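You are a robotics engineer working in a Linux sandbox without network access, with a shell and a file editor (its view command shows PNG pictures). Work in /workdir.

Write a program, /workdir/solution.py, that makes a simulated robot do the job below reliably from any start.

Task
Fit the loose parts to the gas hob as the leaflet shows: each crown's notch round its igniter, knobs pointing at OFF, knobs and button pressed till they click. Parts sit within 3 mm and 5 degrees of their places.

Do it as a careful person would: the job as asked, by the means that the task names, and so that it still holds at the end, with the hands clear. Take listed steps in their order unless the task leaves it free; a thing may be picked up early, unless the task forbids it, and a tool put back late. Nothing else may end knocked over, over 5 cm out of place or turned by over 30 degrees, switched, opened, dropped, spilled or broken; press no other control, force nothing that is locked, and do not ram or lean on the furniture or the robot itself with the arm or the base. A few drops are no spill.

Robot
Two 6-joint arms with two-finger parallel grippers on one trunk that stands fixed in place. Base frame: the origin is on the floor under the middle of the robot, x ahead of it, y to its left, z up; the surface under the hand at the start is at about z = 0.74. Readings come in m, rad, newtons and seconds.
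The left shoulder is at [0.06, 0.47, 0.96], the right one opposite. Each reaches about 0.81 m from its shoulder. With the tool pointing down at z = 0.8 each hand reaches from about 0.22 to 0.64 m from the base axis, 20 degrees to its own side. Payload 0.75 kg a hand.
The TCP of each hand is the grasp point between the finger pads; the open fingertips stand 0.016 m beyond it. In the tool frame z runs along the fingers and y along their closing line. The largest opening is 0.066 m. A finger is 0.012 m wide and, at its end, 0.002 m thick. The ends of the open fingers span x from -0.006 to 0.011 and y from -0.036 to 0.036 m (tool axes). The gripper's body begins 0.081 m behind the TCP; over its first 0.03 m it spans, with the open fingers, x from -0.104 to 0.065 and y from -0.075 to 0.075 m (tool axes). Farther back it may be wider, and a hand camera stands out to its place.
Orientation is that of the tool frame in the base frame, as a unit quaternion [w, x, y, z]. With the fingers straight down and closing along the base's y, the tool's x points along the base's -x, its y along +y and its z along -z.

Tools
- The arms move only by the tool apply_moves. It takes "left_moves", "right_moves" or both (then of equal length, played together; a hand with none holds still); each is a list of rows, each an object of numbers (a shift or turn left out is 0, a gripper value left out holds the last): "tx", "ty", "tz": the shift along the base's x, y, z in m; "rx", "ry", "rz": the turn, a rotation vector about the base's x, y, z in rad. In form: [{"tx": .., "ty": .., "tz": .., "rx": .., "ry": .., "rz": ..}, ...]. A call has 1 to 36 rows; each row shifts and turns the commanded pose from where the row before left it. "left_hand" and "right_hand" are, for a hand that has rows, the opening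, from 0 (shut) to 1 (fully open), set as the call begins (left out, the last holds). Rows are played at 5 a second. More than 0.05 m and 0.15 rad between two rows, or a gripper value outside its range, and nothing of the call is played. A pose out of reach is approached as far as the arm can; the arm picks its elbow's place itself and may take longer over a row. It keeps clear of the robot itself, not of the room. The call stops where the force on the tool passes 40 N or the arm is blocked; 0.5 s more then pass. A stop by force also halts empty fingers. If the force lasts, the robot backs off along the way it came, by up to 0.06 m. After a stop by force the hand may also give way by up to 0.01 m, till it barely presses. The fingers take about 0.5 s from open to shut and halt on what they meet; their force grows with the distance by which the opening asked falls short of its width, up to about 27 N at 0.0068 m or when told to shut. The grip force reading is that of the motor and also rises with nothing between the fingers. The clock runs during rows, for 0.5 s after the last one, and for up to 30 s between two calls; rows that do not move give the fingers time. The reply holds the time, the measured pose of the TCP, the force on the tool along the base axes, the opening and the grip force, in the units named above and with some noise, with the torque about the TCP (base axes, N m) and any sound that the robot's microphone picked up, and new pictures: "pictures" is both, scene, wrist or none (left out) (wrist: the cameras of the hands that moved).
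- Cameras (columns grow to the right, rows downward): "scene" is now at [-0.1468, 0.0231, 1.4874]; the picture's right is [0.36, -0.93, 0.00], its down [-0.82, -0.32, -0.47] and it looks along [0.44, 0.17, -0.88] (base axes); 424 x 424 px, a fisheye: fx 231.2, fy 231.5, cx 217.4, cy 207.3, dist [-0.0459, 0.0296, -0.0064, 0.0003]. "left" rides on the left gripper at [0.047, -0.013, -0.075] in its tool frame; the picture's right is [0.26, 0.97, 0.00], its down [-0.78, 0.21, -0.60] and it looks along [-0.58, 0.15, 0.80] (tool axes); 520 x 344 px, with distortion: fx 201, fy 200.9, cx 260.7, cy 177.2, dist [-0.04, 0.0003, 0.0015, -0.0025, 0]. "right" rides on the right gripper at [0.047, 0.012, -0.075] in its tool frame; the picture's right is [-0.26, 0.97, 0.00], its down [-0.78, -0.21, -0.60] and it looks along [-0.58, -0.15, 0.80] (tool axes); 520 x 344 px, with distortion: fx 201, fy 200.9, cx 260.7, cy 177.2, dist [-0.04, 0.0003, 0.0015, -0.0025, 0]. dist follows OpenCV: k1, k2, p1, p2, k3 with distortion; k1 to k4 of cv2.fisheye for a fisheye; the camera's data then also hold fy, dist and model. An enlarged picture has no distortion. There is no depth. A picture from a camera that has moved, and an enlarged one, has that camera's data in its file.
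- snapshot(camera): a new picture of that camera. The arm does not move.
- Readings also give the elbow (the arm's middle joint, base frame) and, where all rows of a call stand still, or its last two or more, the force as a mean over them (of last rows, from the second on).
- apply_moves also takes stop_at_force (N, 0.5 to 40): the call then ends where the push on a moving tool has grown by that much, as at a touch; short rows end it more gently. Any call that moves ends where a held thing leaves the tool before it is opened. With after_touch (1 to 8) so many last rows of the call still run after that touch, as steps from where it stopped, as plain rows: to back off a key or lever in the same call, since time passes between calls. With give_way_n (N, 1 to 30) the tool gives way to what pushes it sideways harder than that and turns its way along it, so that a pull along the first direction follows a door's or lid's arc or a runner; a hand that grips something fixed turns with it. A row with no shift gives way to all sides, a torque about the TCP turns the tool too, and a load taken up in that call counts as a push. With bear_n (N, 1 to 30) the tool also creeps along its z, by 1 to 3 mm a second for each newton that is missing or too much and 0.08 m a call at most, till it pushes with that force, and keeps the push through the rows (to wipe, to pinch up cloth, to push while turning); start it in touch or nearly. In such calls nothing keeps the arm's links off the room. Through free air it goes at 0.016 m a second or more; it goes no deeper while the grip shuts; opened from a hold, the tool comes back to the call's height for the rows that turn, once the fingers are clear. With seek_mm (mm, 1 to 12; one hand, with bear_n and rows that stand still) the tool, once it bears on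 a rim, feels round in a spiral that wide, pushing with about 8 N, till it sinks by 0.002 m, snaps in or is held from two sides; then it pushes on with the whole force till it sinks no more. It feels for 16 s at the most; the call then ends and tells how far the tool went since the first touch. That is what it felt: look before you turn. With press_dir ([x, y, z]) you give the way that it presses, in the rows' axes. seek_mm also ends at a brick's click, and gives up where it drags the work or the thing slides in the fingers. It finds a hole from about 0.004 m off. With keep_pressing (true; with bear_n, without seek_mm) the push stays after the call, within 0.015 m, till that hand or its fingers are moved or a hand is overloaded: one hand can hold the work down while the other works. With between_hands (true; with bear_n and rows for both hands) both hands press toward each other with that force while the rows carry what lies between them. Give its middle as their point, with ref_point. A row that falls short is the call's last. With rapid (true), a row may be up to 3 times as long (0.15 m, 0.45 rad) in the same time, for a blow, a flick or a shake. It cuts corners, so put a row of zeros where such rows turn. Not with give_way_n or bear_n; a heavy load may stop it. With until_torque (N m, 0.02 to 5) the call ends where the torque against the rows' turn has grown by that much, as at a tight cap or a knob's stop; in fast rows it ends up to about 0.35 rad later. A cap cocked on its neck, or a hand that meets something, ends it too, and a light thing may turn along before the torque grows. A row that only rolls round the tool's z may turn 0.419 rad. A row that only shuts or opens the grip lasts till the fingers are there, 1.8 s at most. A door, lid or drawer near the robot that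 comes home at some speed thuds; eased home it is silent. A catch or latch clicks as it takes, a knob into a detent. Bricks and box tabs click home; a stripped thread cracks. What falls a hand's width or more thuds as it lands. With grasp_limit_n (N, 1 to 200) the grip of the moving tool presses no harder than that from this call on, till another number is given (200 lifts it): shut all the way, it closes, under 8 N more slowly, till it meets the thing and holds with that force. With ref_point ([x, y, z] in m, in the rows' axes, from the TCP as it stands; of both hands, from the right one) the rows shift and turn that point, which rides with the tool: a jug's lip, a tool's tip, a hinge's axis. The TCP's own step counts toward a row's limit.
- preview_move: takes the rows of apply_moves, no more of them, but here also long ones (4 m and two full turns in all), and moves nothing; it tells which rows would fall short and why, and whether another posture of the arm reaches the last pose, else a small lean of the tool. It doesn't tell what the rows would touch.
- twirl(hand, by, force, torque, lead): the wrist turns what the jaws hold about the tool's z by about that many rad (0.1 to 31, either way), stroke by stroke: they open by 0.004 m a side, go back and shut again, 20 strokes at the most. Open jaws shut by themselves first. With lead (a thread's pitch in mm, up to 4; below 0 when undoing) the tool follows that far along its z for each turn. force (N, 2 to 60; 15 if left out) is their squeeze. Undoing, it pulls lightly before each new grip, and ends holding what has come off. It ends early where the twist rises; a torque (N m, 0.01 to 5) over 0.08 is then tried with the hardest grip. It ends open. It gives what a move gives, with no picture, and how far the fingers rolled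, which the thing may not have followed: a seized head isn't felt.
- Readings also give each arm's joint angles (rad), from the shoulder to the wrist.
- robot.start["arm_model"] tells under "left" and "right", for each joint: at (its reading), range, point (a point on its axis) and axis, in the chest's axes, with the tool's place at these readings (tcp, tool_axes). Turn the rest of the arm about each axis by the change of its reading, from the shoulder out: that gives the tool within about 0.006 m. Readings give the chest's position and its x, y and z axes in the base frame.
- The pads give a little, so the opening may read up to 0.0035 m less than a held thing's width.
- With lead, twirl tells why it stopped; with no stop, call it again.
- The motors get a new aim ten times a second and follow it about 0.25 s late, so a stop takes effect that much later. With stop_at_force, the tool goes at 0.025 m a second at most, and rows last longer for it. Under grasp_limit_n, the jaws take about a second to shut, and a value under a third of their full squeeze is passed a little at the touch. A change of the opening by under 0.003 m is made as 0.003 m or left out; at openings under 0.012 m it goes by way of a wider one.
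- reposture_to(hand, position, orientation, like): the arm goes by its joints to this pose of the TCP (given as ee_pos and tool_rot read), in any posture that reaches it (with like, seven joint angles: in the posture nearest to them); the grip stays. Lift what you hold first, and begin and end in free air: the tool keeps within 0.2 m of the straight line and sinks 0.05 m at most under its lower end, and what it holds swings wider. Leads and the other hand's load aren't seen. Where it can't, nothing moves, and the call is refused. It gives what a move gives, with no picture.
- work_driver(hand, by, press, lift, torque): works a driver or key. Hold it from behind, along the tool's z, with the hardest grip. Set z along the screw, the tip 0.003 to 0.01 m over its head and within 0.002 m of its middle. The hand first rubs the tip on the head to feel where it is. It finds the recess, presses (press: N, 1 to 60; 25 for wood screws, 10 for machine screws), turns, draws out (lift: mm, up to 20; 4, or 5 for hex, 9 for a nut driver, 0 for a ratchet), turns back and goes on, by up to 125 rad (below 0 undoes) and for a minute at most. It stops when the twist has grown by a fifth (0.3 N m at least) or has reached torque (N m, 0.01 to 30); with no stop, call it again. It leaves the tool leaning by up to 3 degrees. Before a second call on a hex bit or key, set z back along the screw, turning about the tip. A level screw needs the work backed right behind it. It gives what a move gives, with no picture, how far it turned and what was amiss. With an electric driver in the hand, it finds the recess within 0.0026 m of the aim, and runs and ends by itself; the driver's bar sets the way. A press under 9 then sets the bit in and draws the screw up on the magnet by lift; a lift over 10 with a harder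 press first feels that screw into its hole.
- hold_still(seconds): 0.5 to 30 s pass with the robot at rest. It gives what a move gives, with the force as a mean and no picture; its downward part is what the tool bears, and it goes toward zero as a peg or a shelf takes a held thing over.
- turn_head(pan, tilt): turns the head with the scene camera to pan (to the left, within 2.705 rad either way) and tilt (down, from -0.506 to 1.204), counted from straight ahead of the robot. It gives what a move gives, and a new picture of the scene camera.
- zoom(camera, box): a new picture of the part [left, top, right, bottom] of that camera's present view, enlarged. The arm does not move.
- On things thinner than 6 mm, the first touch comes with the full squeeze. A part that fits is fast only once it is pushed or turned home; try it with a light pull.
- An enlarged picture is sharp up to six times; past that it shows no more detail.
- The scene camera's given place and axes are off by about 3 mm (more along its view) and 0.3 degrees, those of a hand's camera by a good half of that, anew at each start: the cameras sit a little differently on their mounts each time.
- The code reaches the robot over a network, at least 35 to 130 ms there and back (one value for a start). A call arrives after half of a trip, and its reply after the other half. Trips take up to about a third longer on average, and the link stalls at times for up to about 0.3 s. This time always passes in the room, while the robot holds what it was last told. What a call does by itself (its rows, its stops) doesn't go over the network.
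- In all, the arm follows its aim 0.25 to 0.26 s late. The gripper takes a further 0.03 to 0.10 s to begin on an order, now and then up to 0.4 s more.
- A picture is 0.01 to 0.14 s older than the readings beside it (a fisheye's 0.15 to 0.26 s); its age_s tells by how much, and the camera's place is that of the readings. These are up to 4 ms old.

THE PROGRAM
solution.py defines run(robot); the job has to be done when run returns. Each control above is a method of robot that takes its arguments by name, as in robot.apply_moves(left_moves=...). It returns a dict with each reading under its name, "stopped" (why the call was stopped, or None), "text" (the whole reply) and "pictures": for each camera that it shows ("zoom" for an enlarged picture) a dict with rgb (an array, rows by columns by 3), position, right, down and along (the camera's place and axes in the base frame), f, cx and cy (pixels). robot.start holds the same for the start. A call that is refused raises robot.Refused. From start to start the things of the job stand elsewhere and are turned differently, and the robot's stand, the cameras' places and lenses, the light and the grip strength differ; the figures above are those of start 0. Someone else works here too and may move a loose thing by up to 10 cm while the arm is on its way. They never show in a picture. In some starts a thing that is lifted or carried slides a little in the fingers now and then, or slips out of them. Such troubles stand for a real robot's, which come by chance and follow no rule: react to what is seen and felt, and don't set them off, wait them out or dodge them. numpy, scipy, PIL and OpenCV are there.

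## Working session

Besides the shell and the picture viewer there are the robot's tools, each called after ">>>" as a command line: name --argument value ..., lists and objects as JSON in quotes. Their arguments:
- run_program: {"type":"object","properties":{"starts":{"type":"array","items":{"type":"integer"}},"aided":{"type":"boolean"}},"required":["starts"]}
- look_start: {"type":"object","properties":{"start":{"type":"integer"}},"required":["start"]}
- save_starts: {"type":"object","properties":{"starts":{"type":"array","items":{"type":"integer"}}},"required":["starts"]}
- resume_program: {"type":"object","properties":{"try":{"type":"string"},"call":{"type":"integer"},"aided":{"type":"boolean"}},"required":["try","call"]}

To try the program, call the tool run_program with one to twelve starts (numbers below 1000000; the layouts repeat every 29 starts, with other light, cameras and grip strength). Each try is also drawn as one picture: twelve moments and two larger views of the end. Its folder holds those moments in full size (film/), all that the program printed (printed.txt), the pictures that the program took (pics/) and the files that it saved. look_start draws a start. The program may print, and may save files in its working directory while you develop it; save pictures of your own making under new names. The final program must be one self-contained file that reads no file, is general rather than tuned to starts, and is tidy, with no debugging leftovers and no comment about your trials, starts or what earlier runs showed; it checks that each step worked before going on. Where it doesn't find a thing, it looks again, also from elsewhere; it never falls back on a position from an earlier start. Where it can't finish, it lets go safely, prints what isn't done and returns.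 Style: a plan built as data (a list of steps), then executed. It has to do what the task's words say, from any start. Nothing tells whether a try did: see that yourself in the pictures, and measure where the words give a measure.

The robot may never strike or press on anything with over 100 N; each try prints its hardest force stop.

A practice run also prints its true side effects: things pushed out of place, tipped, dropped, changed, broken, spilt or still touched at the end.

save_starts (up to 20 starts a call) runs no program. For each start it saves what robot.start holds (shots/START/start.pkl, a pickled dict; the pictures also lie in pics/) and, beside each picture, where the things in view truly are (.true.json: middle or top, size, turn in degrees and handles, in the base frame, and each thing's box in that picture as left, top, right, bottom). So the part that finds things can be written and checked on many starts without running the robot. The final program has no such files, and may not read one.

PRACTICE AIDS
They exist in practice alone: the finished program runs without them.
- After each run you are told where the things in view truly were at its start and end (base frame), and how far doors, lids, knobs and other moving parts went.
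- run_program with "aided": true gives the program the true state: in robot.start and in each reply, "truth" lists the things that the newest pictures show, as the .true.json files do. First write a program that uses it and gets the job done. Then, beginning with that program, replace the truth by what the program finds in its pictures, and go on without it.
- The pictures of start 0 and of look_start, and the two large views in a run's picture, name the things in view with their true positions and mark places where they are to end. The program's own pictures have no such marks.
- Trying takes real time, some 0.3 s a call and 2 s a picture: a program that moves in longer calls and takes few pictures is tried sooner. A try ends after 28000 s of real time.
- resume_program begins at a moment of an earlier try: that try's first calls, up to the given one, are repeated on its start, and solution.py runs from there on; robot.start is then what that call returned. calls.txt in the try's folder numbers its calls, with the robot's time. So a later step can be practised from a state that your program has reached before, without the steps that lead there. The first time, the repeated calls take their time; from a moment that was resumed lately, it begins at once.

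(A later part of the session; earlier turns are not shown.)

```bash
cd /workdir && ls -la . src dev runs | head -120
```

```text
.:
total 84
drwxr-xr-x 10 agent agent  4096 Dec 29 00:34 .
drwxr-xr-x 22 root  root   4096 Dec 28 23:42 ..
-rw-r--r--  1 agent agent    39 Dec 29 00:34 .gitignore
drwxr-xr-x  2 agent agent  4096 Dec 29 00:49 dev
drwxr-xr-x  2 agent agent  4096 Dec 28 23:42 pics
drwxr-xr-x 22 agent agent  4096 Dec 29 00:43 runs
drwxr-xr-x 31 agent agent  4096 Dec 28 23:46 shots
-rw-r--r--  1 agent agent 35273 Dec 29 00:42 solution.py
drwxr-xr-x  2 agent agent  4096 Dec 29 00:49 src
drwxr-xr-x  3 agent agent  4096 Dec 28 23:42 start0
drwxr-xr-x  2 agent agent  4096 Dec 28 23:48 tools
drwxr-xr-x  2 agent agent  4096 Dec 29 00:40 view

dev:
total 448
drwxr-xr-x  2 agent agent   4096 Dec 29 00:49 .
drwxr-xr-x 10 agent agent   4096 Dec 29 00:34 ..
-rw-r--r--  1 agent agent   2279 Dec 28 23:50 base0.py
-rw-r--r--  1 agent agent   2199 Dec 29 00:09 bundle.py
-rw-r--r--  1 agent agent   1524 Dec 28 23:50 e1.py
-rw-r--r--  1 agent agent   1547 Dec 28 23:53 e2.py
-rw-r--r--  1 agent agent   1921 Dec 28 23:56 e3.py
-rw-r--r--  1 agent agent   1663 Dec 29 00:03 e4.py
-rw-r--r--  1 agent agent    983 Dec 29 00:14 e5.py
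-rw-r--r--  1 agent agent    929 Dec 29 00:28 e6.py
-rw-r--r--  1 agent agent   3710 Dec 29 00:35 e7.py
-rw-r--r--  1 agent agent   1102 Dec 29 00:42 e8.py
-rw-r--r--  1 agent agent 268243 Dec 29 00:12 errdata.pkl
-rw-r--r--  1 agent agent  53063 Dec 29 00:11 hobfit.pkl
-rw-r--r--  1 agent agent   1466 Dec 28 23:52 kin0.py
-rw-r--r--  1 agent agent   2912 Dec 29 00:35 lib.py
-rw-r--r--  1 agent agent    307 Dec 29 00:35 rec.py
-rw-r--r--  1 agent agent    643 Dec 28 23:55 t1.py
-rw-r--r--  1 agent agent    740 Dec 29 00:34 t10.py
-rw-r--r--  1 agent agent    133 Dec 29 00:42 t11.py
-rw-r--r--  1 agent agent   4834 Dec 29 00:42 t12.py
-rw-r--r--  1 agent agent   1204 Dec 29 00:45 t13.py
-rw-r--r--  1 agent agent   2859 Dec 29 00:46 t14.py
-rw-r--r--  1 agent agent   1981 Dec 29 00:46 t15.py
-rw-r--r--  1 agent agent   1848 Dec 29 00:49 t16.py
-rw-r--r--  1 agent agent    568 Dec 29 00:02 t2.py
-rw-r--r--  1 agent agent    933 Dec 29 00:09 t3.py
-rw-r--r--  1 agent agent   2015 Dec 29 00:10 t4.py
-rw-r--r--  1 agent agent   3041 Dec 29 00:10 t5.py
-rw-r--r--  1 agent agent   1751 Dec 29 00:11 t6.py
-rw-r--r--  1 agent agent   2095 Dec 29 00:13 t7.py
-rw-r--r--  1 agent agent    509 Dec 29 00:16 t8.py
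-rw-r--r--  1 agent agent    716 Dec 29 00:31 t9.py
-rw-r--r--  1 agent agent   1289 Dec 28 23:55 v0.py

runs:
total 88
drwxr-xr-x 22 agent agent 4096 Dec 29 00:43 .
drwxr-xr-x 10 agent agent 4096 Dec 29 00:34 ..
drwxr-xr-x  3 agent agent 4096 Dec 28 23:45 002_start1
drwxr-xr-x  4 agent agent 4096 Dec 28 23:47 004_start0
drwxr-xr-x  4 agent agent 4096 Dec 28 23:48 005_start0
drwxr-xr-x  4 agent agent 4096 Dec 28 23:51 006_start0
drwxr-xr-x  4 agent agent 4096 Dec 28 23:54 007_start0
drwxr-xr-x  4 agent agent 4096 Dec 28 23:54 007_start13
drwxr-xr-x  4 agent agent 4096 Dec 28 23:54 007_start2
drwxr-xr-x  4 agent agent 4096 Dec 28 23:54 007_start6
drwxr-xr-x  4 agent agent 4096 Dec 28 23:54 007_start7
drwxr-xr-x  4 agent agent 4096 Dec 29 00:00 008_start0
drwxr-xr-x  4 agent agent 4096 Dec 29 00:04 009_start0
drwxr-xr-x  4 agent agent 4096 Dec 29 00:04 009_start4
drwxr-xr-x  4 agent agent 4096 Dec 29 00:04 009_start9
drwxr-xr-x  4 agent agent 4096 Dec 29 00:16 010_start0
drwxr-xr-x  4 agent agent 4096 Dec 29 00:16 010_start7
drwxr-xr-x  4 agent agent 4096 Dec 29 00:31 011_start0
drwxr-xr-x  4 agent agent 4096 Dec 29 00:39 012_start17
drwxr-xr-x  4 agent agent 4096 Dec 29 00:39 012_start2
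drwxr-xr-x  4 agent agent 4096 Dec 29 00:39 012_start6
drwxr-xr-x  4 agent agent 4096 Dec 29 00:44 013_start6

src:
total 76
drwxr-xr-x  2 agent agent  4096 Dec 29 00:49 .
drwxr-xr-x 10 agent agent  4096 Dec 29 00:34 ..
-rw-r--r--  1 agent agent  2553 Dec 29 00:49 a_head.py
-rw-r--r--  1 agent agent  3481 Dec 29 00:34 b_picture.py
-rw-r--r--  1 agent agent 12104 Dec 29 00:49 c_edges.py
-rw-r--r--  1 agent agent  2740 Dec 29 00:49 d_gripper.py
-rw-r--r--  1 agent agent  2764 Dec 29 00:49 e_arm.py
-rw-r--r--  1 agent agent  2610 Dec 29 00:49 f_hob.py
-rw-r--r--  1 agent agent  9782 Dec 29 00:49 g_parts.py
-rw-r--r--  1 agent agent 10018 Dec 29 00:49 h_arm.py
-rw-r--r--  1 agent agent  8610 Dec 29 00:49 i_room.py
```

```bash
cd /workdir && cat src/a_head.py src/b_picture.py src/c_edges.py
```

```text
"""Fits the loose parts of a gas hob in the order of its leaflet.

Every part and the hob itself are known as edge models. The head camera finds
them roughly; the hand cameras fit the models closely, which also tells how
far each hand truly lies from its readings. The job is a list of steps (see
PLAN); each step is done, checked in a picture and repeated if need be.
"""
import itertools
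from dataclasses import dataclass, field
from functools import cached_property

import cv2
import numpy as np
from scipy import ndimage
from scipy.spatial.transform import Rotation

MM = 0.001
DEG = np.pi / 180
UP = np.array([0.0, 0.0, 1.0])


# ------------------------------------------------------------------ poses

def turn(vector):
    return Rotation.from_rotvec(vector).as_matrix()


def turn_of(matrix):
    return Rotation.from_matrix(matrix).as_rotvec()


def about_x(angle):
    return turn([angle, 0, 0])


def about_y(angle):
    return turn([0, angle, 0])


def about_z(angle):
    return turn([0, 0, angle])


def mm(*values):
    return np.array(values, float) * MM


def pose(position=(0, 0, 0), rotation=np.eye(3)):
    matrix = np.eye(4)
    matrix[:3, :3] = rotation
    matrix[:3, 3] = position
    return matrix


def inverse(a):
    return pose(-a[:3, :3].T @ a[:3, 3], a[:3, :3].T)


def carry(a, points):
    """The points, given in the frame a, in the frame that a is given in."""
    return np.asarray(points) @ a[:3, :3].T + a[:3, 3]


def shifted(a, shift):
    return pose(a[:3, 3] + shift, a[:3, :3])


def nudged(a, twist):
    """The pose a, shifted and turned about its own origin in the outer axes."""
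    return pose(a[:3, 3] + twist[:3], turn(twist[3:]) @ a[:3, :3])


def gap(a, b):
    """The twist with which nudged() takes a to b."""
    return np.r_[b[:3, 3] - a[:3, 3], turn_of(b[:3, :3] @ a[:3, :3].T)]


def wrap(angle, period=2 * np.pi):
    return (angle + period / 2) % period - period / 2


def heading(a):
    return np.arctan2(a[1, 0] - a[0, 1], a[0, 0] + a[1, 1])


def upright(a, height):
    return pose([*a[:2, 3], height], about_z(heading(a)))


def lean(a):
    return np.arccos(np.clip(a[2, 2], -1, 1))


def norm(vector):
    return np.linalg.norm(vector, axis=-1)


def unit(vector):
    return vector / (norm(vector)[..., None] + 1e-12)


def spread(shift, tilt, yaw=None, rise=None):
    """A covariance of twists from the sizes of its parts."""
    sizes = [shift, shift, shift if rise is None else rise,
             tilt, tilt, tilt if yaw is None else yaw]
    return np.diag(np.square(sizes))


# --------------------------------------------------------------- pictures

class Picture:
    """A picture with its lens and the place of its camera as reported."""

    def __init__(self, data):
        self.rgb = np.asarray(data["rgb"])
        self.size = np.array(self.rgb.shape[1::-1])
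        self.focal = np.array([data["f"], data.get("fy", data["f"])])
        self.centre = np.array([data["cx"], data["cy"]])
        self.lens = data.get("model")
        self.dist = np.asarray(data.get("dist", ()), float)
        u, _, v = np.linalg.svd(np.c_[data["right"], data["down"], data["along"]])
        self.camera = pose(data["position"], u @ v)
        self.hidden = np.zeros(self.rgb.shape[:2], bool)
        self._blurred = {}

    def pixels(self, points):
        """Where points, given in the camera's frame, show."""
        flat = points[..., :2] / np.maximum(points[..., 2:], 1e-3)
        r2 = np.sum(flat ** 2, axis=-1, keepdims=True)
        if self.lens == "fisheye":
            radius = np.sqrt(r2) + 1e-12
            angle = np.arctan(radius)
            flat = flat * angle / radius * np.polyval([*self.dist[::-1], 1], angle ** 2)
        elif self.lens:
            k1, k2, p1, p2, k3 = self.dist
            r2 = np.minimum(r2, 4.0)
            flat = (flat * np.polyval([k3, k2, k1, 1], r2) + r2 * [p2, p1]
                    + 2 * flat * (flat @ [p2, p1])[..., None])
        return self.centre + self.focal * flat

    def rays(self, pixels):
        """The directions, in the camera's frame, that show at these pixels."""
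        pixels = np.asarray(pixels, float)
        rays = np.ones(pixels.shape[:-1] + (3,))
        rays[..., :2] = (pixels - self.centre) / self.focal
        for _ in range(25 if self.lens else 0):
            rays[..., :2] += (pixels - self.pixels(rays)) / self.focal
        return unit(rays)

    def shows(self, pixels, margin=2):
        inside = np.all((pixels >= margin) & (pixels <= self.size - 1 - margin), axis=-1)
        column, row = np.moveaxis(np.clip(np.rint(pixels), 0, self.size - 1).astype(int), -1, 0)
        return inside & ~self.hidden[row, column]

    def locate(self, points):
        """Where points of the room show."""
        return self.pixels(carry(inverse(self.camera), points))

    def cover(self, blocks, place):
        """Marks as hidden the convex blocks that stand at this place in the camera's frame."""
        mask = np.zeros(self.hidden.shape, np.uint8)
        for block in blocks:
            pixels = np.clip(self.pixels(carry(place, block)), -5000, 5000)
            cv2.fillConvexPoly(mask, cv2.convexHull(np.int32(np.rint(pixels))), 1)
        width = 2 * int(1.5 + self.focal[0] / 200) + 1
        self.hidden = self.hidden | (cv2.dilate(mask, np.ones((width, width), np.uint8)) > 0)

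    def blurred(self, sigma):
        """Log brightness and two colour differences, smoothed."""
        if sigma not in self._blurred:
            light = np.log(cv2.GaussianBlur(self.rgb.astype(np.float32), (0, 0), sigma) + 25)
            mix = np.float32([[0.3, 0.5, 0.2], [0.7, 0, -0.7], [0.4, -0.8, 0.4]])
            self._blurred[sigma] = light @ mix.T
        return self._blurred[sigma]

    def sample(self, pixels, sigma=0.8):
        """blurred() at a two-dimensional array of pixels."""
        where = np.float32(pixels)
        return cv2.remap(self.blurred(sigma), where[..., 0], where[..., 1],
                         cv2.INTER_LINEAR, borderMode=cv2.BORDER_REPLICATE)


# ------------------------------------------------------------ edge models

DARK, LIGHT, ANY = 1, -1, 0


def drum(radius, bottom, top):
    """The corners of a block that holds an upright cylinder."""
    angles = np.arange(16) * np.pi / 8
    return np.array([[radius * np.cos(a), radius * np.sin(a), z] for z in (bottom, top) for a in angles]) * MM


def box(x, y, z, count=2):
    return np.array(list(itertools.product(*(np.linspace(*span, count) for span in (x, y, z))))) * MM


class Shape:
    """Edges that can be seen, and the solids that can hide them.

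    Each edge point has a tangent and an outward direction; its shade tells
    whether the inner side is the darker one, the lighter one, or either.
    """

    def __init__(self):
        self.rows = np.zeros((0, 14))
        self.solids = []

    def _add(self, points, tangents, outward, shade, weight, facing):
        count = len(points)
        columns = [points, tangents, outward, facing, [shade], [weight]]
        block = np.hstack([np.broadcast_to(c, (count, np.shape(c)[-1])) for c in columns])
        self.rows = np.vstack([self.rows, block])

    def circle(self, centre, radius, shade=ANY, weight=1.0, slope=None, arc=(0, 2 * np.pi), step=3 * MM):
        """A level circle. With slope (outward, upward) it is an edge only where
        a surface that faces that way is turned from the camera."""
        count = max(16, int((arc[1] - arc[0]) * radius / step))
        angles = arc[0] + (np.arange(count) + 0.5) * (arc[1] - arc[0]) / count
        outward = np.c_[np.cos(angles), np.sin(angles), 0 * angles]
        facing = np.zeros(3) if slope is None else -(slope[0] * outward + slope[1] * UP)
        self._add(centre + radius * outward, np.cross(UP, outward), outward, shade, weight, facing)

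    def line(self, start, end, outward, shade=ANY, weight=1.0, facing=(0, 0, 0), step=3 * MM):
        start, end = np.asarray(start, float), np.asarray(end, float)
        count = max(3, int(norm(end - start) / step))
        along = (np.arange(count)[:, None] + 0.5) / count
        self._add(start + along * (end - start), unit(end - start), outward, shade, weight, facing)

    def ring(self, centre, height, outer, inner=0.0, outer_top=None):
        """A solid of revolution that stands on centre."""
        self.solids.append(np.r_[centre, height, outer, outer if outer_top is None else outer_top, inner])

    def include(self, other, place, edges=True):
        """Adds another shape that stands upright at this place."""
        if edges:
            rows = other.rows.copy()
            rows[:, :3] = carry(place, rows[:, :3])
            for k in (3, 6, 9):
                rows[:, k:k + 3] = rows[:, k:k + 3] @ place[:3, :3].T
            self.rows = np.vstack([self.rows, rows])
        self.solids += [np.r_[carry(place, s[:3]), s[3:]] for s in other.solids]

    def hides(self, points, eye, margin=-0.3 * MM):
        """Which points lie behind a solid, seen from the eye."""
        hidden = np.zeros(len(points), bool)
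        rays = eye - points
        rise = np.where(np.abs(rays[:, 2]) < 1e-6, 1e-6, rays[:, 2])
        for x, y, z, height, outer, outer_top, inner in self.solids:
            level = np.linspace(-margin, height + margin, 7)[:, None]
            share = (z + level - points[:, 2]) / rise
            radius = norm(points[:, :2] + share[..., None] * rays[:, :2] - [x, y])
            limit = outer + (outer_top - outer) * level / height + margin
            inside = (radius < limit) & (radius > (inner - margin if inner else -1))
            hidden |= np.any(inside & (share > 0) & (share < 1), axis=0)
        return hidden

    def seen_from(self, eye):
        rows = self.rows
        rows = rows[np.sum(rows[:, 9:12] * (eye - rows[:, :3]), axis=1) >= 0]
        return rows[~self.hides(rows[:, :3], eye)]


@dataclass
class Fit:
    """A shape's pose in a camera's frame, and how well the picture bears it out."""
    place: np.ndarray
    covariance: np.ndarray
    matched: float
    count: float


def project_edges(picture, rows, place):
    """Pixels and outward picture normals of the edge points."""
    points = carry(place, rows[:, :3])
    pixels = picture.pixels(points)
    tangents = picture.pixels(points + 1e-4 * rows[:, 3:6] @ place[:3, :3].T) - pixels
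    outward = picture.pixels(points + 1e-4 * rows[:, 6:9] @ place[:3, :3].T) - pixels
    normals = unit(np.c_[tangents[:, 1], -tangents[:, 0]])
    normals *= np.where(np.sum(normals * outward, axis=1) < 0, -1, 1)[:, None]
    return points, pixels, normals


def visible_edges(picture, shape, place):
    rows = shape.seen_from(inverse(place)[:3, 3])
    points = carry(place, rows[:, :3])
    return rows[(points[:, 2] > 0.02) & picture.shows(picture.pixels(points))]


def contrast(change, shade):
    """How much a change of colour across an edge looks like that edge."""
    whole = norm(change)
    return np.where(shade == ANY, whole, np.where(change[..., 0] * shade > 0, whole, 0))


def find_edges(picture, pixels, normals, shade, reach):
    """The offset along each normal of the best edge within reach, and its strength."""
    sigma = 0.8 if reach < 5 else 1.3
    step = 0.5 if reach < 5 else 1.0
    offsets = np.arange(-np.ceil(reach / step) - 2, np.ceil(reach / step) + 3) * step
    tangents = np.c_[-normals[:, 1], normals[:, 0]]
    across = pixels[:, None] + offsets[:, None] * normals[:, None]
    profile = sum(picture.sample(across + k * tangents[:, None], sigma) for k in (-1.5, 0, 1.5)) / 3
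    strength = contrast((profile[:, 2:] - profile[:, :-2]) * sigma / step, shade[:, None])
    left, middle, right = strength[:, :-2], strength[:, 1:-1], strength[:, 2:]
    offsets = offsets[2:-2]
    peaks = (middle >= left) & (middle > right) & picture.shows(across[:, 2:-2], 1)
    merit = np.where(peaks, np.sqrt(middle) * np.exp(-0.5 * (offsets / reach) ** 2), 0)
    best = np.arange(len(pixels)), np.argmax(merit, axis=1)
    bend = np.minimum(left[best] - 2 * middle[best] + right[best], -1e-9)
    fine = np.clip(0.5 * (left[best] - right[best]) / bend, -0.5, 0.5)
    return offsets[best[1]] + fine * step, np.where(merit[best] > 0, middle[best], 0)


def edge_equations(picture, shape, place, reach):
    """Per edge point: how a twist of the place moves it, its miss, and its weight."""
    rows = visible_edges(picture, shape, place)
    if len(rows) == 0:
        return np.zeros((0, 6)), np.zeros(0), np.zeros(0), np.zeros(0)
    points, pixels, normals = project_edges(picture, rows, place)
    miss, strength = find_edges(picture, pixels, normals, rows[:, 12], reach)
    slope = np.stack([np.sum((picture.pixels(points + 1e-5 * axis) - pixels) * normals, axis=1) / 1e-5
                      for axis in np.eye(3)], axis=1)
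    jacobian = np.c_[slope, np.cross(points - place[:3, 3], slope)]
    return jacobian, miss, np.clip((strength - 0.015) / 0.05, 0, 1) * rows[:, 13], rows[:, 13]


def refine(pictures, shape, place, expected, covariance, reaches):
    """Pulls the shape onto the edges of pictures that one camera took from one place."""
    stiffness = np.linalg.inv(covariance)
    for reach in reaches:
        parts = [edge_equations(picture, shape, place, reach) for picture in pictures]
        jacobian, miss, weight, worth = (np.concatenate(p) for p in zip(*parts))
        offset, twist = gap(expected, place), np.zeros(6)
        for scale in (reach / 2, reach / 3, reach / 4):
            trust = weight / (1 + ((miss - jacobian @ twist) / scale) ** 2) ** 2 / (3 * scale) ** 2
            information = stiffness + jacobian.T @ (trust[:, None] * jacobian)
            twist = np.linalg.solve(information, jacobian.T @ (trust * miss) - stiffness @ offset)
        place = nudged(place, twist)
    count = np.sum(weight * np.exp(-0.5 * ((miss - jacobian @ twist) / 0.8) ** 2))
    return Fit(place, np.linalg.inv(information), count / max(worth.sum(), 1e-9), count)


def promising_places(picture, shape, expected, covariance, keep, tries=1500):
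    """The best of many places drawn round the expected one, judged on blurred edges."""
    rows = visible_edges(picture, shape, expected)
    if len(rows) < 8:
        return []
    rows = rows[np.linspace(0, len(rows) - 1, min(len(rows), 200)).astype(int)]
    points, _, normals = project_edges(picture, rows, expected)
    arms = points - expected[:3, 3]
    draws = np.random.default_rng(0).standard_normal((tries, 6)) * 1.2
    twists = draws @ np.linalg.cholesky(covariance).T
    turns = Rotation.from_rotvec(twists[:, 3:]).as_matrix()
    pixels = picture.pixels(arms @ turns.transpose(0, 2, 1) + expected[:3, 3] + twists[:, None, :3])
    width = float(np.clip(np.rint(np.median(np.std(pixels, axis=0)) / 6), 1, 4))
    change = (picture.sample(pixels + width * normals, width)
              - picture.sample(pixels - width * normals, width))
    merit = np.tanh(contrast(change, rows[:, 12]) / 0.2) * picture.shows(pixels) @ rows[:, 13]
    chosen = []
    for k in np.argsort(-merit)[:100]:
        if all(np.mean(norm(pixels[k] - pixels[j])) > 3 * width for j in chosen):
            chosen.append(k)
    return [nudged(expected, twists[k]) for k in chosen[:keep]]


def merit_of(fit, expected, covariance):
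    offset = gap(expected, fit.place)
    return fit.count - 0.5 * offset @ np.linalg.solve(covariance, offset)


def fit_shape(pictures, shape, expected, covariance, keep=4, start=None):
    """The best fit near the expected place; the search is made in the first picture."""
    def best(starts, reaches):
        fits = [refine(pictures[:1], shape, s, expected, covariance, reaches) for s in starts]
        return max(fits, key=lambda fit: merit_of(fit, expected, covariance)).place

    starts = [expected if start is None else start]
    starts += promising_places(pictures[0], shape, expected, covariance, keep) if keep else []
    place = best(starts, (10, 7, 5, 3, 2))
    # A chamfer has two edges side by side, so the right ones may lie a little nearer or farther.
    place = best([shifted(place, place[:3, 3] * share) for share in (0, -0.04, -0.02, 0.02, 0.04)], (3, 2, 2))
    return refine(pictures, shape, place, expected, covariance, (4, 3, 2, 2, 1.5, 1.5))


def search(picture, shape, level, centre, reach, yaws, cell):
    """Upright places round centre where the shape's edges at this level show: (score, place), best first."""
    rows = shape.rows[np.abs(shape.rows[:, 2] - level) < 5 * MM]
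    extent = int(norm(rows[:, :2]).max() / cell) + 2
    steps = np.arange(-int(reach / cell) - extent, int(reach / cell) + extent + 1) * cell
    plane = centre + np.stack(np.broadcast_arrays(steps[:, None], steps, level), axis=-1)
    pixels = picture.locate(plane)
    footprint = np.median(norm(np.diff(pixels, axis=0)))
    view = picture.sample(pixels, max(0.8, round(0.5 * footprint)))
    along_x, along_y = np.gradient(cv2.GaussianBlur(view, (0, 0), 0.7), axis=(0, 1))
    slope = (along_x + 1j * along_y) ** 2
    direction = slope.sum(axis=2) / (np.abs(slope).sum(axis=2) + 0.025 ** 2)
    direction *= picture.shows(pixels) & ((plane - picture.camera[:3, 3]) @ picture.camera[:3, 2] > 0.02)
    scores = []
    for yaw in yaws:
        spots = (rows[:, 0] + 1j * rows[:, 1]) * np.exp(1j * yaw) / cell + extent * (1 + 1j)
        normals = (rows[:, 4] - 1j * rows[:, 3]) * np.exp(1j * yaw)
        kernel = np.zeros((2 * extent + 1,) * 2, complex)
        np.add.at(kernel, (np.rint(spots.real).astype(int), np.rint(spots.imag).astype(int)),
                  rows[:, 13] * normals ** 2 / rows[:, 13].sum())
        score = sum(cv2.filter2D(np.float32(part(direction)), -1, np.float32(part(kernel)))
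                    for part in (np.real, np.imag))
        scores.append(score[extent:-extent, extent:-extent])
    best, which = np.max(scores, axis=0), np.argmax(scores, axis=0)
    peaks = np.argwhere((best == ndimage.maximum_filter(best, 9)) & (best > 0.1))
    found = [(best[i, j], pose(centre + [steps[i + extent], steps[j + extent], 0], about_z(yaws[which[i, j]])))
             for i, j in peaks]
    return sorted(found, key=lambda item: -item[0])
```

```bash
cd /workdir && cat src/d_gripper.py src/e_arm.py src/f_hob.py src/g_parts.py
```

```text
# ---------------------------------------------------------------- gripper

WIDEST = 0.066
DOWN = np.diag([-1.0, 1.0, -1.0])
PAD = mm(3.5, 0, 8)       # the point between the finger pads that is put on a part's hold
TILTS = np.array([-30, -20, -10, 0, 8, 16, 24, 32, 40]) * DEG
# Corners of one finger in the tool frame, with y counted from its tip's inner face.
TIP_FRONT = np.array([8.6, -0.1, 15.4]) * MM
TIP_BACK = np.array([-1.0, -0.1, 15.4]) * MM
TIP_OUTER = np.array([8.6, 2.3, 15.4]) * MM
SPINE = np.array([14.5, 15.0, -14.0]) * MM
HEEL = np.array([-18.6, 4.7, -34.0]) * MM
FINGER_BLOCKS = [
    np.array([TIP_FRONT, TIP_BACK, TIP_OUTER, [-0.001, 0.0023, 0.0154], [0.021, 0.005, -0.044],
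              [0.021, 0.028, -0.044], [-0.027, 0.0055, -0.054], [-0.027, 0.028, -0.054]]),
    np.array([[x, y, z] for x, z in [(20, -37), (28, -42), (31, -50), (28, -58), (-27, -54), (-27, -62)]
              for y in (5.5, 29)]) * MM,
    np.array([[x, y, z] for x in (-22, 22) for y in (3, 31) for z in (-56, -74)]) * MM,
]


def tool_rotation(yaw, tilt=0.0):
    """Fingers down, leaning by tilt toward the direction yaw and closing across it."""
    return about_z(yaw) @ about_y(-tilt) @ DOWN


def on_finger(points, side, opening):
    return (np.asarray(points) + [0, opening / 2, 0]) * [1, side, 1]


def finger_shape(opening):
    shape = Shape()
    for side in (1, -1):
        front, back, outer, spine, heel = on_finger(
            [TIP_FRONT, TIP_BACK, TIP_OUTER, SPINE, HEEL], side, opening)
        shape.line(0.9 * front + 0.1 * back, 0.1 * front + 0.9 * back, [0, -side, 1], DARK, step=MM)
        shape.line(0.95 * outer + 0.05 * spine, spine, [1, 0, 1], DARK, step=1.5 * MM)
        shape.line(0.97 * back + 0.03 * heel, heel, [0, -side, 0], DARK, step=2 * MM)
    return shape


def finger_blocks(opening):
    return [on_finger(block, side, opening) for side in (1, -1) for block in FINGER_BLOCKS]


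def hand_points(opening):
    """Points that outline the hand in the tool frame, and the grade of clearance that each needs."""
    finger = []
    for z in (15.4, 11, 6, 0, -7, -15, -24, -34, -45, -57, -68):
        back = 15.4 - z
        across = (-32, 32) if z < -40 else (-2 - 0.37 * back, 9 + 0.22 * back)
        finger.append(box(across, (0, min(2.3 + 0.43 * back, 30)), (z, z), 4)[::4])
    fingers = [on_finger(np.vstack(finger), side, opening) for side in (1, -1)]
    body = [box((-22, 22), (-75, 0), (-70, -95), 4), box((-22, 22), (0, 75), (-70, -95), 4),
            box((35, 66), (-25, 25), (-69, -91), 4), box((-115, -40), (-24, 24), (-88, -135), 4),
            box((-38, 38), (-38, 38), (-95, -230), 4)]
    points = np.vstack(fingers + body)
    return points, np.digitize(-points[:, 2], mm(5, 40))


# ------------------------------------------------------------- kinematics

TURNING = [0, 1, 3, 4, 5, 6]


class Kinematics:
    """A six-joint arm with a spherical wrist, from the robot's own description."""

    def __init__(self, model, chest):
        self.limits = np.array(model["range"])[TURNING]
        self.axes = unit(np.array(model["axis"], float)[TURNING])
        self.points = np.array(model["point"])[TURNING] + chest
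        self.tool = pose(np.array(model["tcp"]) + chest,
                         Rotation.from_matrix(np.array(model["tool_axes"]).T).as_matrix())
        self.tool, self.axes, self.points = self._chain(-np.array(model["at"])[TURNING])
        self.signs = np.sign(self.axes.sum(axis=1))
        self.shoulder = self.points[1]
        self.upper = (self.points[2] - self.shoulder)[[0, 2]]
        self.forearm = self.points[4, 2] - self.points[2, 2]
        self.hand = self.tool[2, 3] - self.points[4, 2]

    def _chain(self, joints):
        frame, axes, points = np.eye(4), [], []
        for axis, point, rotation in zip(self.axes, self.points, turn(self.axes * joints[:, None])):
            axes.append(frame[:3, :3] @ axis)
            points.append(carry(frame, point))
            frame = frame @ pose(point - rotation @ point, rotation)
        return frame @ self.tool, np.array(axes), np.array(points)

    def forward(self, joints):
        """The tool's pose and its Jacobian."""
        tool, axes, points = self._chain(joints)
        return tool, np.c_[np.cross(axes, tool[:3, 3] - points), axes].T

    def solve(self, tools):
        """Elbow-up joints for tool poses, and how much reach is left (below 0: too far)."""
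        rotations = tools[..., :3, :3] @ self.tool[:3, :3].T
        wrist = tools[..., :3, 3] - self.hand * rotations[..., 2] - self.shoulder
        waist = np.arctan2(wrist[..., 1], wrist[..., 0])
        upper, span = norm(self.upper), norm(wrist)
        cosine = (span ** 2 - upper ** 2 - self.forearm ** 2) / (2 * upper * self.forearm)
        bend = np.arccos(np.clip(cosine, -1, 1))
        slope = (np.arctan2(norm(wrist[..., :2]), wrist[..., 2])
                 - np.arctan2(self.forearm * np.sin(bend), upper + self.forearm * np.cos(bend)))
        offset = np.arctan2(*self.upper)
        forearm = Rotation.from_euler("ZY", np.stack([waist, slope + bend], axis=-1)).as_matrix()
        m = np.swapaxes(forearm, -1, -2) @ rotations
        joints = np.stack([waist, slope - offset, bend + offset,
                           np.arctan2(m[..., 1, 2], m[..., 0, 2]),
                           np.arccos(np.clip(m[..., 2, 2], -1, 1)),
                           np.arctan2(m[..., 2, 1], -m[..., 2, 0])], axis=-1)
        return joints * self.signs, upper + self.forearm - span


# ---------------------------------------------------------------- the hob
# Its frame lies in the middle of the plate's top, with x toward the back.

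TABLE = 0.74
HOB_HEIGHT = 43 * MM
HOB_HALF = np.array([184.6, 239.6]) * MM
BASE_HEIGHT = 7.4 * MM
SOCKET_SPAN = 49.5 * MM


@dataclass(frozen=True, eq=False)
class Burner:
    name: str
    size: str
    centre: np.ndarray
    outer: float
    bore: float
    igniter: float


BURNERS = [
    Burner("rear right", "medium", mm(88, -135, 0), *mm(39.5, 20.7, 33)),
    Burner("rear left", "medium", mm(88, 145, 0), *mm(39.5, 20.7, 33)),
    Burner("front", "small", mm(-88, 60, 0), *mm(32.6, 13.8, 26)),
]
SPINDLES = {"right": mm(-138, -195, 0), "middle": mm(-138, -140, 0), "left": mm(-138, -85, 0)}
SPARK_STEM = mm(-55, -195, 0)


def hob_shape():
    shape = Shape()
    for burner in BURNERS:
        centre = burner.centre
        shape.circle(centre + mm(0, 0, 6.9), burner.outer, ANY, 0.5, slope=(1, 0))
        shape.circle(centre + mm(0, 0, 5.4), burner.bore, DARK, slope=(-1, 0), step=2 * MM)
        shape.circle(centre + mm(0, 0, -0.7), burner.bore + 0.2 * MM, DARK, step=2 * MM)
        shape.ring(centre, BASE_HEIGHT, burner.outer, burner.bore)
        shape.ring(centre + [-burner.igniter, 0, BASE_HEIGHT], *mm(16, 3))
        for side in itertools.product((1, -1), (1, -1), (0,)):
            socket = centre + SOCKET_SPAN * np.array(side)
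            shape.circle(socket + mm(0, 0, 3.2), 9.3 * MM, DARK, slope=(1, 0))
            shape.circle(socket, 9.15 * MM, DARK, slope=(-1, 0))
    for centre in [*SPINDLES.values(), SPARK_STEM]:
        shape.circle(centre + mm(0, 0, 2.2), 10.8 * MM, DARK, slope=(1, 0), step=2 * MM)
        shape.circle(centre, 10.95 * MM, DARK, slope=(-1, 0), step=2 * MM)
        shape.ring(centre, *mm(20, 4))
    for centre in SPINDLES.values():
        shape.circle(centre + mm(24, 0, 0), 2 * MM, DARK, 0.5)
    corners = np.c_[HOB_HALF * [[1, 1], [-1, 1], [-1, -1], [1, -1]], np.full(4, -1.8 * MM)]
    for start, end in zip(corners, np.roll(corners, -1, axis=0)):
        outward = unit(np.cross(end - start, UP))
        shape.line(start, end, outward, ANY, 0.5, facing=-outward, step=8 * MM)
    return shape


def hob_posts():
    """What stands up from the plate: x, y, radius and height."""
    posts = [np.r_[centre[:2], mm(4, 15)] for centre in [*SPINDLES.values(), SPARK_STEM]]
    for burner in BURNERS:
        posts.append(np.r_[burner.centre[:2], burner.outer, BASE_HEIGHT])
        posts.append(np.r_[burner.centre[:2] - [burner.igniter, 0], mm(4, 25)])
    return posts


HOB_SHAPE = hob_shape()


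# -------------------------------------------------------------- the parts
# A part's frame lies in the middle of its foot; x points to its notch, its pointer or one of its bars.


class Kind:
    """What is known of a kind of part. Lengths are given in mm."""

    period = 0.0          # the turn after which it looks the same; 0 for a round part
    clear_mark = 0.4      # how clearly its mark has to show to be trusted
    clicks = False

    def __init__(self, name, radius, height, level, width, hold):
        self.name = name
        self.radius, self.height, self.level, self.width = mm(radius, height, level, width)
        self.hold = mm(*hold)
        self.outline, self.mark, self.gaps = Shape(), Shape(), Shape()
        self.blocks = [drum(radius, 0, height)]
        self.posts = [np.r_[0, 0, self.radius, self.height]]

    @cached_property
    def shape(self):
        shape = Shape()
        shape.include(self.outline, np.eye(4))
        shape.include(self.mark, np.eye(4))
        return shape

    @cached_property
    def grasps(self):
        """Tool poses in the part's frame, by their turn about the part and by their tilt."""
        tools = [pose(self.hold - rotation @ PAD, rotation) for rotation in self.tilts()]
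        return np.array([[pose(rotation=about_z(yaw)) @ tool for tool in tools] for yaw in self.turns()])

    def tilts(self):
        return [tool_rotation(0, tilt) for tilt in TILTS]

    def turns(self):
        return np.arange(24) * 15 * DEG

    def stands_out(self, picture, place):
        """The colour of the part's top less that of what lies round it."""
        colours = []
        for radius in (0.6 * self.radius / MM, 1.2 * self.radius / MM + 4):
            pixels = picture.pixels(carry(place, drum(radius, self.height / MM, self.height / MM)))
            seen = picture.sample(pixels[None])[0][picture.shows(pixels)]
            colours.append(np.median(seen, axis=0) if len(seen) else np.zeros(3))
        return colours[0] - colours[1]

    def looks_right(self, picture, fit, mark):
        return fit.matched > 0.55


class Crown(Kind):
    period = 2 * np.pi

    def __init__(self, size, body):
        super().__init__(f"{size} crown", body + 7.5, 23, 22.5, 2 * body, (0, 0, 21.5))
        top, rim = mm(0, 0, 22.5), mm(0, 0, 8.65)
        self.outline.circle(top, (body - 0.9) * MM, slope=(1, 0), step=2 * MM)
        self.outline.circle(top, (body - 0.3) * MM, ANY, 0.5, slope=(-1, 0), step=2 * MM)
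        self.outline.circle(top, (body - 12.2) * MM, slope=(-1, 0), step=2 * MM)
        self.outline.circle(top, (body - 12.8) * MM, ANY, 0.7, slope=(1, 0), step=2 * MM)
        self.outline.circle(rim, self.radius, step=2 * MM)
        self.outline.ring(mm(0, 0, 7), *mm(15.5, body - 0.5, body - 12.5))
        for side in (1, -1):
            self.mark.line(mm(body + 0.6, side * 5.8, 11.3), mm(body + 6, side * 7.0, 9.3), [0, -side, 0], step=0.7 * MM)
        self.gaps.circle(rim, self.radius, ANY, 0.3, arc=np.array([-5, 5]) * MM / self.radius)
        self.blocks = [drum(body + 7.5, 7, 9), drum(body, 7, 23)]
        self.posts = [mm(0, 0, body + 7.5, 10), mm(0, 0, body, 23)]


class Cap(Kind):
    def __init__(self, size, radius):
        super().__init__(f"{size} cap", radius, 12, 10, 2 * radius, (0, 0, 10.5))
        self.outline.circle(mm(0, 0, 9.9), self.radius, step=2 * MM)
        self.outline.circle(mm(0, 0, 12), self.radius - 3 * MM, ANY, 0.3, slope=(-1, -0.5), step=2 * MM)
        self.blocks = [drum(radius, 6, 11)]

    def looks_right(self, picture, fit, mark):
        brighter, warmer, _ = self.stands_out(picture, fit.place)
        return fit.matched > 0.5 and (brighter < -0.3 or (brighter < 0 and warmer < -0.1))


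class Support(Kind):
    period = np.pi / 2

    def __init__(self):
        super().__init__("pan support", 74.5, 46, 12, 6, (30, 0, 43.5))
        for radius, shade, side in ((71.5, DARK, 1), (65.7, LIGHT, -1)):
            self.outline.circle(mm(0, 0, 15.2), radius * MM, shade, slope=(side, 0))
            self.outline.circle(mm(0, 0, 8.5), radius * MM, shade, slope=(-side, 0))
        bar = Shape()
        for start, end, outward in [((24, 2.7), (68, 2.7), (0, 1, 0)), ((24, -2.7), (68, -2.7), (0, -1, 0)),
                                    ((21.9, -1.5), (21.9, 1.5), (-1, 0, 0))]:
            bar.line(mm(*start, 44.5), mm(*end, 44.5), outward, DARK, facing=-np.array(outward), step=2 * MM)
            bar.line(mm(*start, 36.7), mm(*end, 36.7), outward, DARK, facing=outward, step=2 * MM)
        self.blocks, self.posts = [], []
        for angle in np.arange(4) * np.pi / 2:
            place = pose(rotation=about_z(angle))
            self.mark.include(bar, place)
            self.blocks += [carry(place, box((22, 74), (-3, 3), (36, 46))), carry(place, box((63, 74), (-4, 4), (0, 46)))]
            self.posts += [np.r_[about_z(angle)[:2, 0] * r, mm(4, 46)] for r in mm(*range(25, 75, 5))]
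        for angle in np.arange(16) * np.pi / 8:
            self.blocks.append(box((64.5, 71.5), (-14, 14), (8, 15)) @ about_z(angle).T)
        self.posts += [np.r_[about_z(angle)[:2, 0] * 68.5 * MM, mm(4, 16)] for angle in np.arange(72) * 5 * DEG]

    def tilts(self):
        return [tool_rotation(yaw, tilt) for yaw in (0, np.pi) for tilt in TILTS]

    def turns(self):
        return np.arange(4) * np.pi / 2

    def looks_right(self, picture, fit, mark):
        return fit.matched > 0.5 and mark > self.clear_mark


class Knob(Kind):
    period = 2 * np.pi
    clear_mark = 0.75
    clicks = True

    def __init__(self):
        super().__init__("knob", 18, 24, 22.4, 36, (0, 0, 12))
        self.outline.circle(mm(0, 0, 22.4), 16.4 * MM, step=1.5 * MM)
        self.outline.circle(mm(0, 0, 12.3), 18 * MM, ANY, 0.3, slope=(-1, -0.15), step=1.5 * MM)
        self.outline.circle(mm(0, 0, 0), 18 * MM, ANY, 0.5, slope=(-1, 0), step=1.5 * MM)
        for side in (1, -1):
            self.mark.line(mm(4.5, side * 1.63, 24.2), mm(13.5, side * 1.63, 24.2), [0, side, 0], LIGHT, step=0.7 * MM)
        self.mark.line(mm(2.85, -1, 24.2), mm(2.85, 1, 24.2), [-1, 0, 0], LIGHT)
        self.blocks = [np.vstack([drum(18, 0, 13), drum(16.4, 23, 23)])]

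    def looks_right(self, picture, fit, mark):
        return fit.matched > 0.5 and mark > self.clear_mark


class Button(Kind):
    clicks = True

    def __init__(self):
        super().__init__("spark button", 9, 16, 14.4, 18, (0, 0, 12))
        self.outline.circle(mm(0, 0, 14.4), 9 * MM, slope=(1, 0), step=MM)
        self.outline.circle(mm(0, 0, 16), 8.1 * MM, ANY, 0.3, slope=(-1, 0), step=MM)
        self.outline.circle(mm(0, 0, 0), 9 * MM, slope=(-1, 0), step=MM)

    def looks_right(self, picture, fit, mark):
        return fit.matched > 0.45 and self.stands_out(picture, fit.place)[2] > 0.12


CROWNS = {"small": Crown("small", 22), "medium": Crown("medium", 29)}
CAPS = {"small": Cap("small", 24), "medium": Cap("medium", 31)}
SUPPORT, KNOB, BUTTON = Support(), Knob(), Button()


def marked_turn(picture, kind, place):
    """The part at this place in the camera's frame, turned to where its mark shows best; and how clearly."""
    eye = inverse(place)[:3, 3]
    marks = np.vstack([kind.mark.rows, kind.gaps.rows])
    weights = np.r_[kind.mark.rows[:, 13], -kind.gaps.rows[:, 13]] / len(kind.mark.seen_from(eye))
    yaws = np.arange(0, kind.period, 2 * DEG)
    turns = turn(yaws[:, None] * UP).transpose(0, 2, 1)
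    points, outward, facing = (marks[:, k:k + 3] @ turns for k in (0, 6, 9))
    inner, outer = (picture.pixels(carry(place, points + step * outward)) for step in mm(-1.3, 1.3))
    seen = (picture.shows(inner) & picture.shows(outer) & (np.sum(facing * (eye - points), axis=-1) >= 0)
            & ~kind.outline.hides(points.reshape(-1, 3), eye, 1.0 * MM).reshape(points.shape[:2]))
    clear = np.tanh(contrast(picture.sample(outer) - picture.sample(inner), marks[:, 12]) / 0.2)
    scores = (clear * seen) @ weights
    return place @ pose(rotation=about_z(yaws[np.argmax(scores)])), scores.max()


def fit_part(picture, kind, expected, covariance, keep=0):
    """The fit of a part whose turn is not known, and how clearly its mark shows."""
    fit = fit_shape([picture], kind.outline, expected, covariance, keep)
    if not kind.period:
        return fit, 0.0
    place, mark = marked_turn(picture, kind, fit.place)
    expected = expected @ pose(rotation=about_z(heading(inverse(expected) @ place)))
    shape = kind.shape if mark > kind.clear_mark else kind.outline
    return refine([picture], shape, place, expected, covariance, (5, 3, 2, 1.5)), mark


def spot(picture, kind, centre, reach, taken):
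    """Parts of a kind that stand round centre, away from the taken places: (place, whether its turn shows)."""
    axes = np.kron(np.eye(2), picture.camera[:3, :3].T)
    covariance = axes @ spread(4 * MM, 0.7 * DEG, 3 * DEG, 3 * MM) @ axes.T
    cell = max(1.2 * MM, kind.radius / 35)
    found, taken = [], list(taken)
    for score, place in search(picture, kind.outline, kind.level, centre, reach, [0.0], cell)[:12]:
        if score < 0.3:
            break
        if any(norm(place[:2, 3] - other[:2]) < 0.8 * other[2] + 0.3 * kind.radius for other in taken):
            continue
        expected = inverse(picture.camera) @ place
        in_view = len(visible_edges(picture, kind.outline, expected))
        if in_view < 0.6 * len(kind.outline.seen_from(inverse(expected)[:3, 3])):
            continue
        fit, mark = fit_part(picture, kind, expected, covariance)
        if kind.looks_right(picture, fit, mark):
            place = upright(picture.camera @ fit.place, centre[2])
            found.append((place, not kind.period or mark > kind.clear_mark))
            taken.append(np.r_[place[:2, 3], kind.radius])
    return found
```

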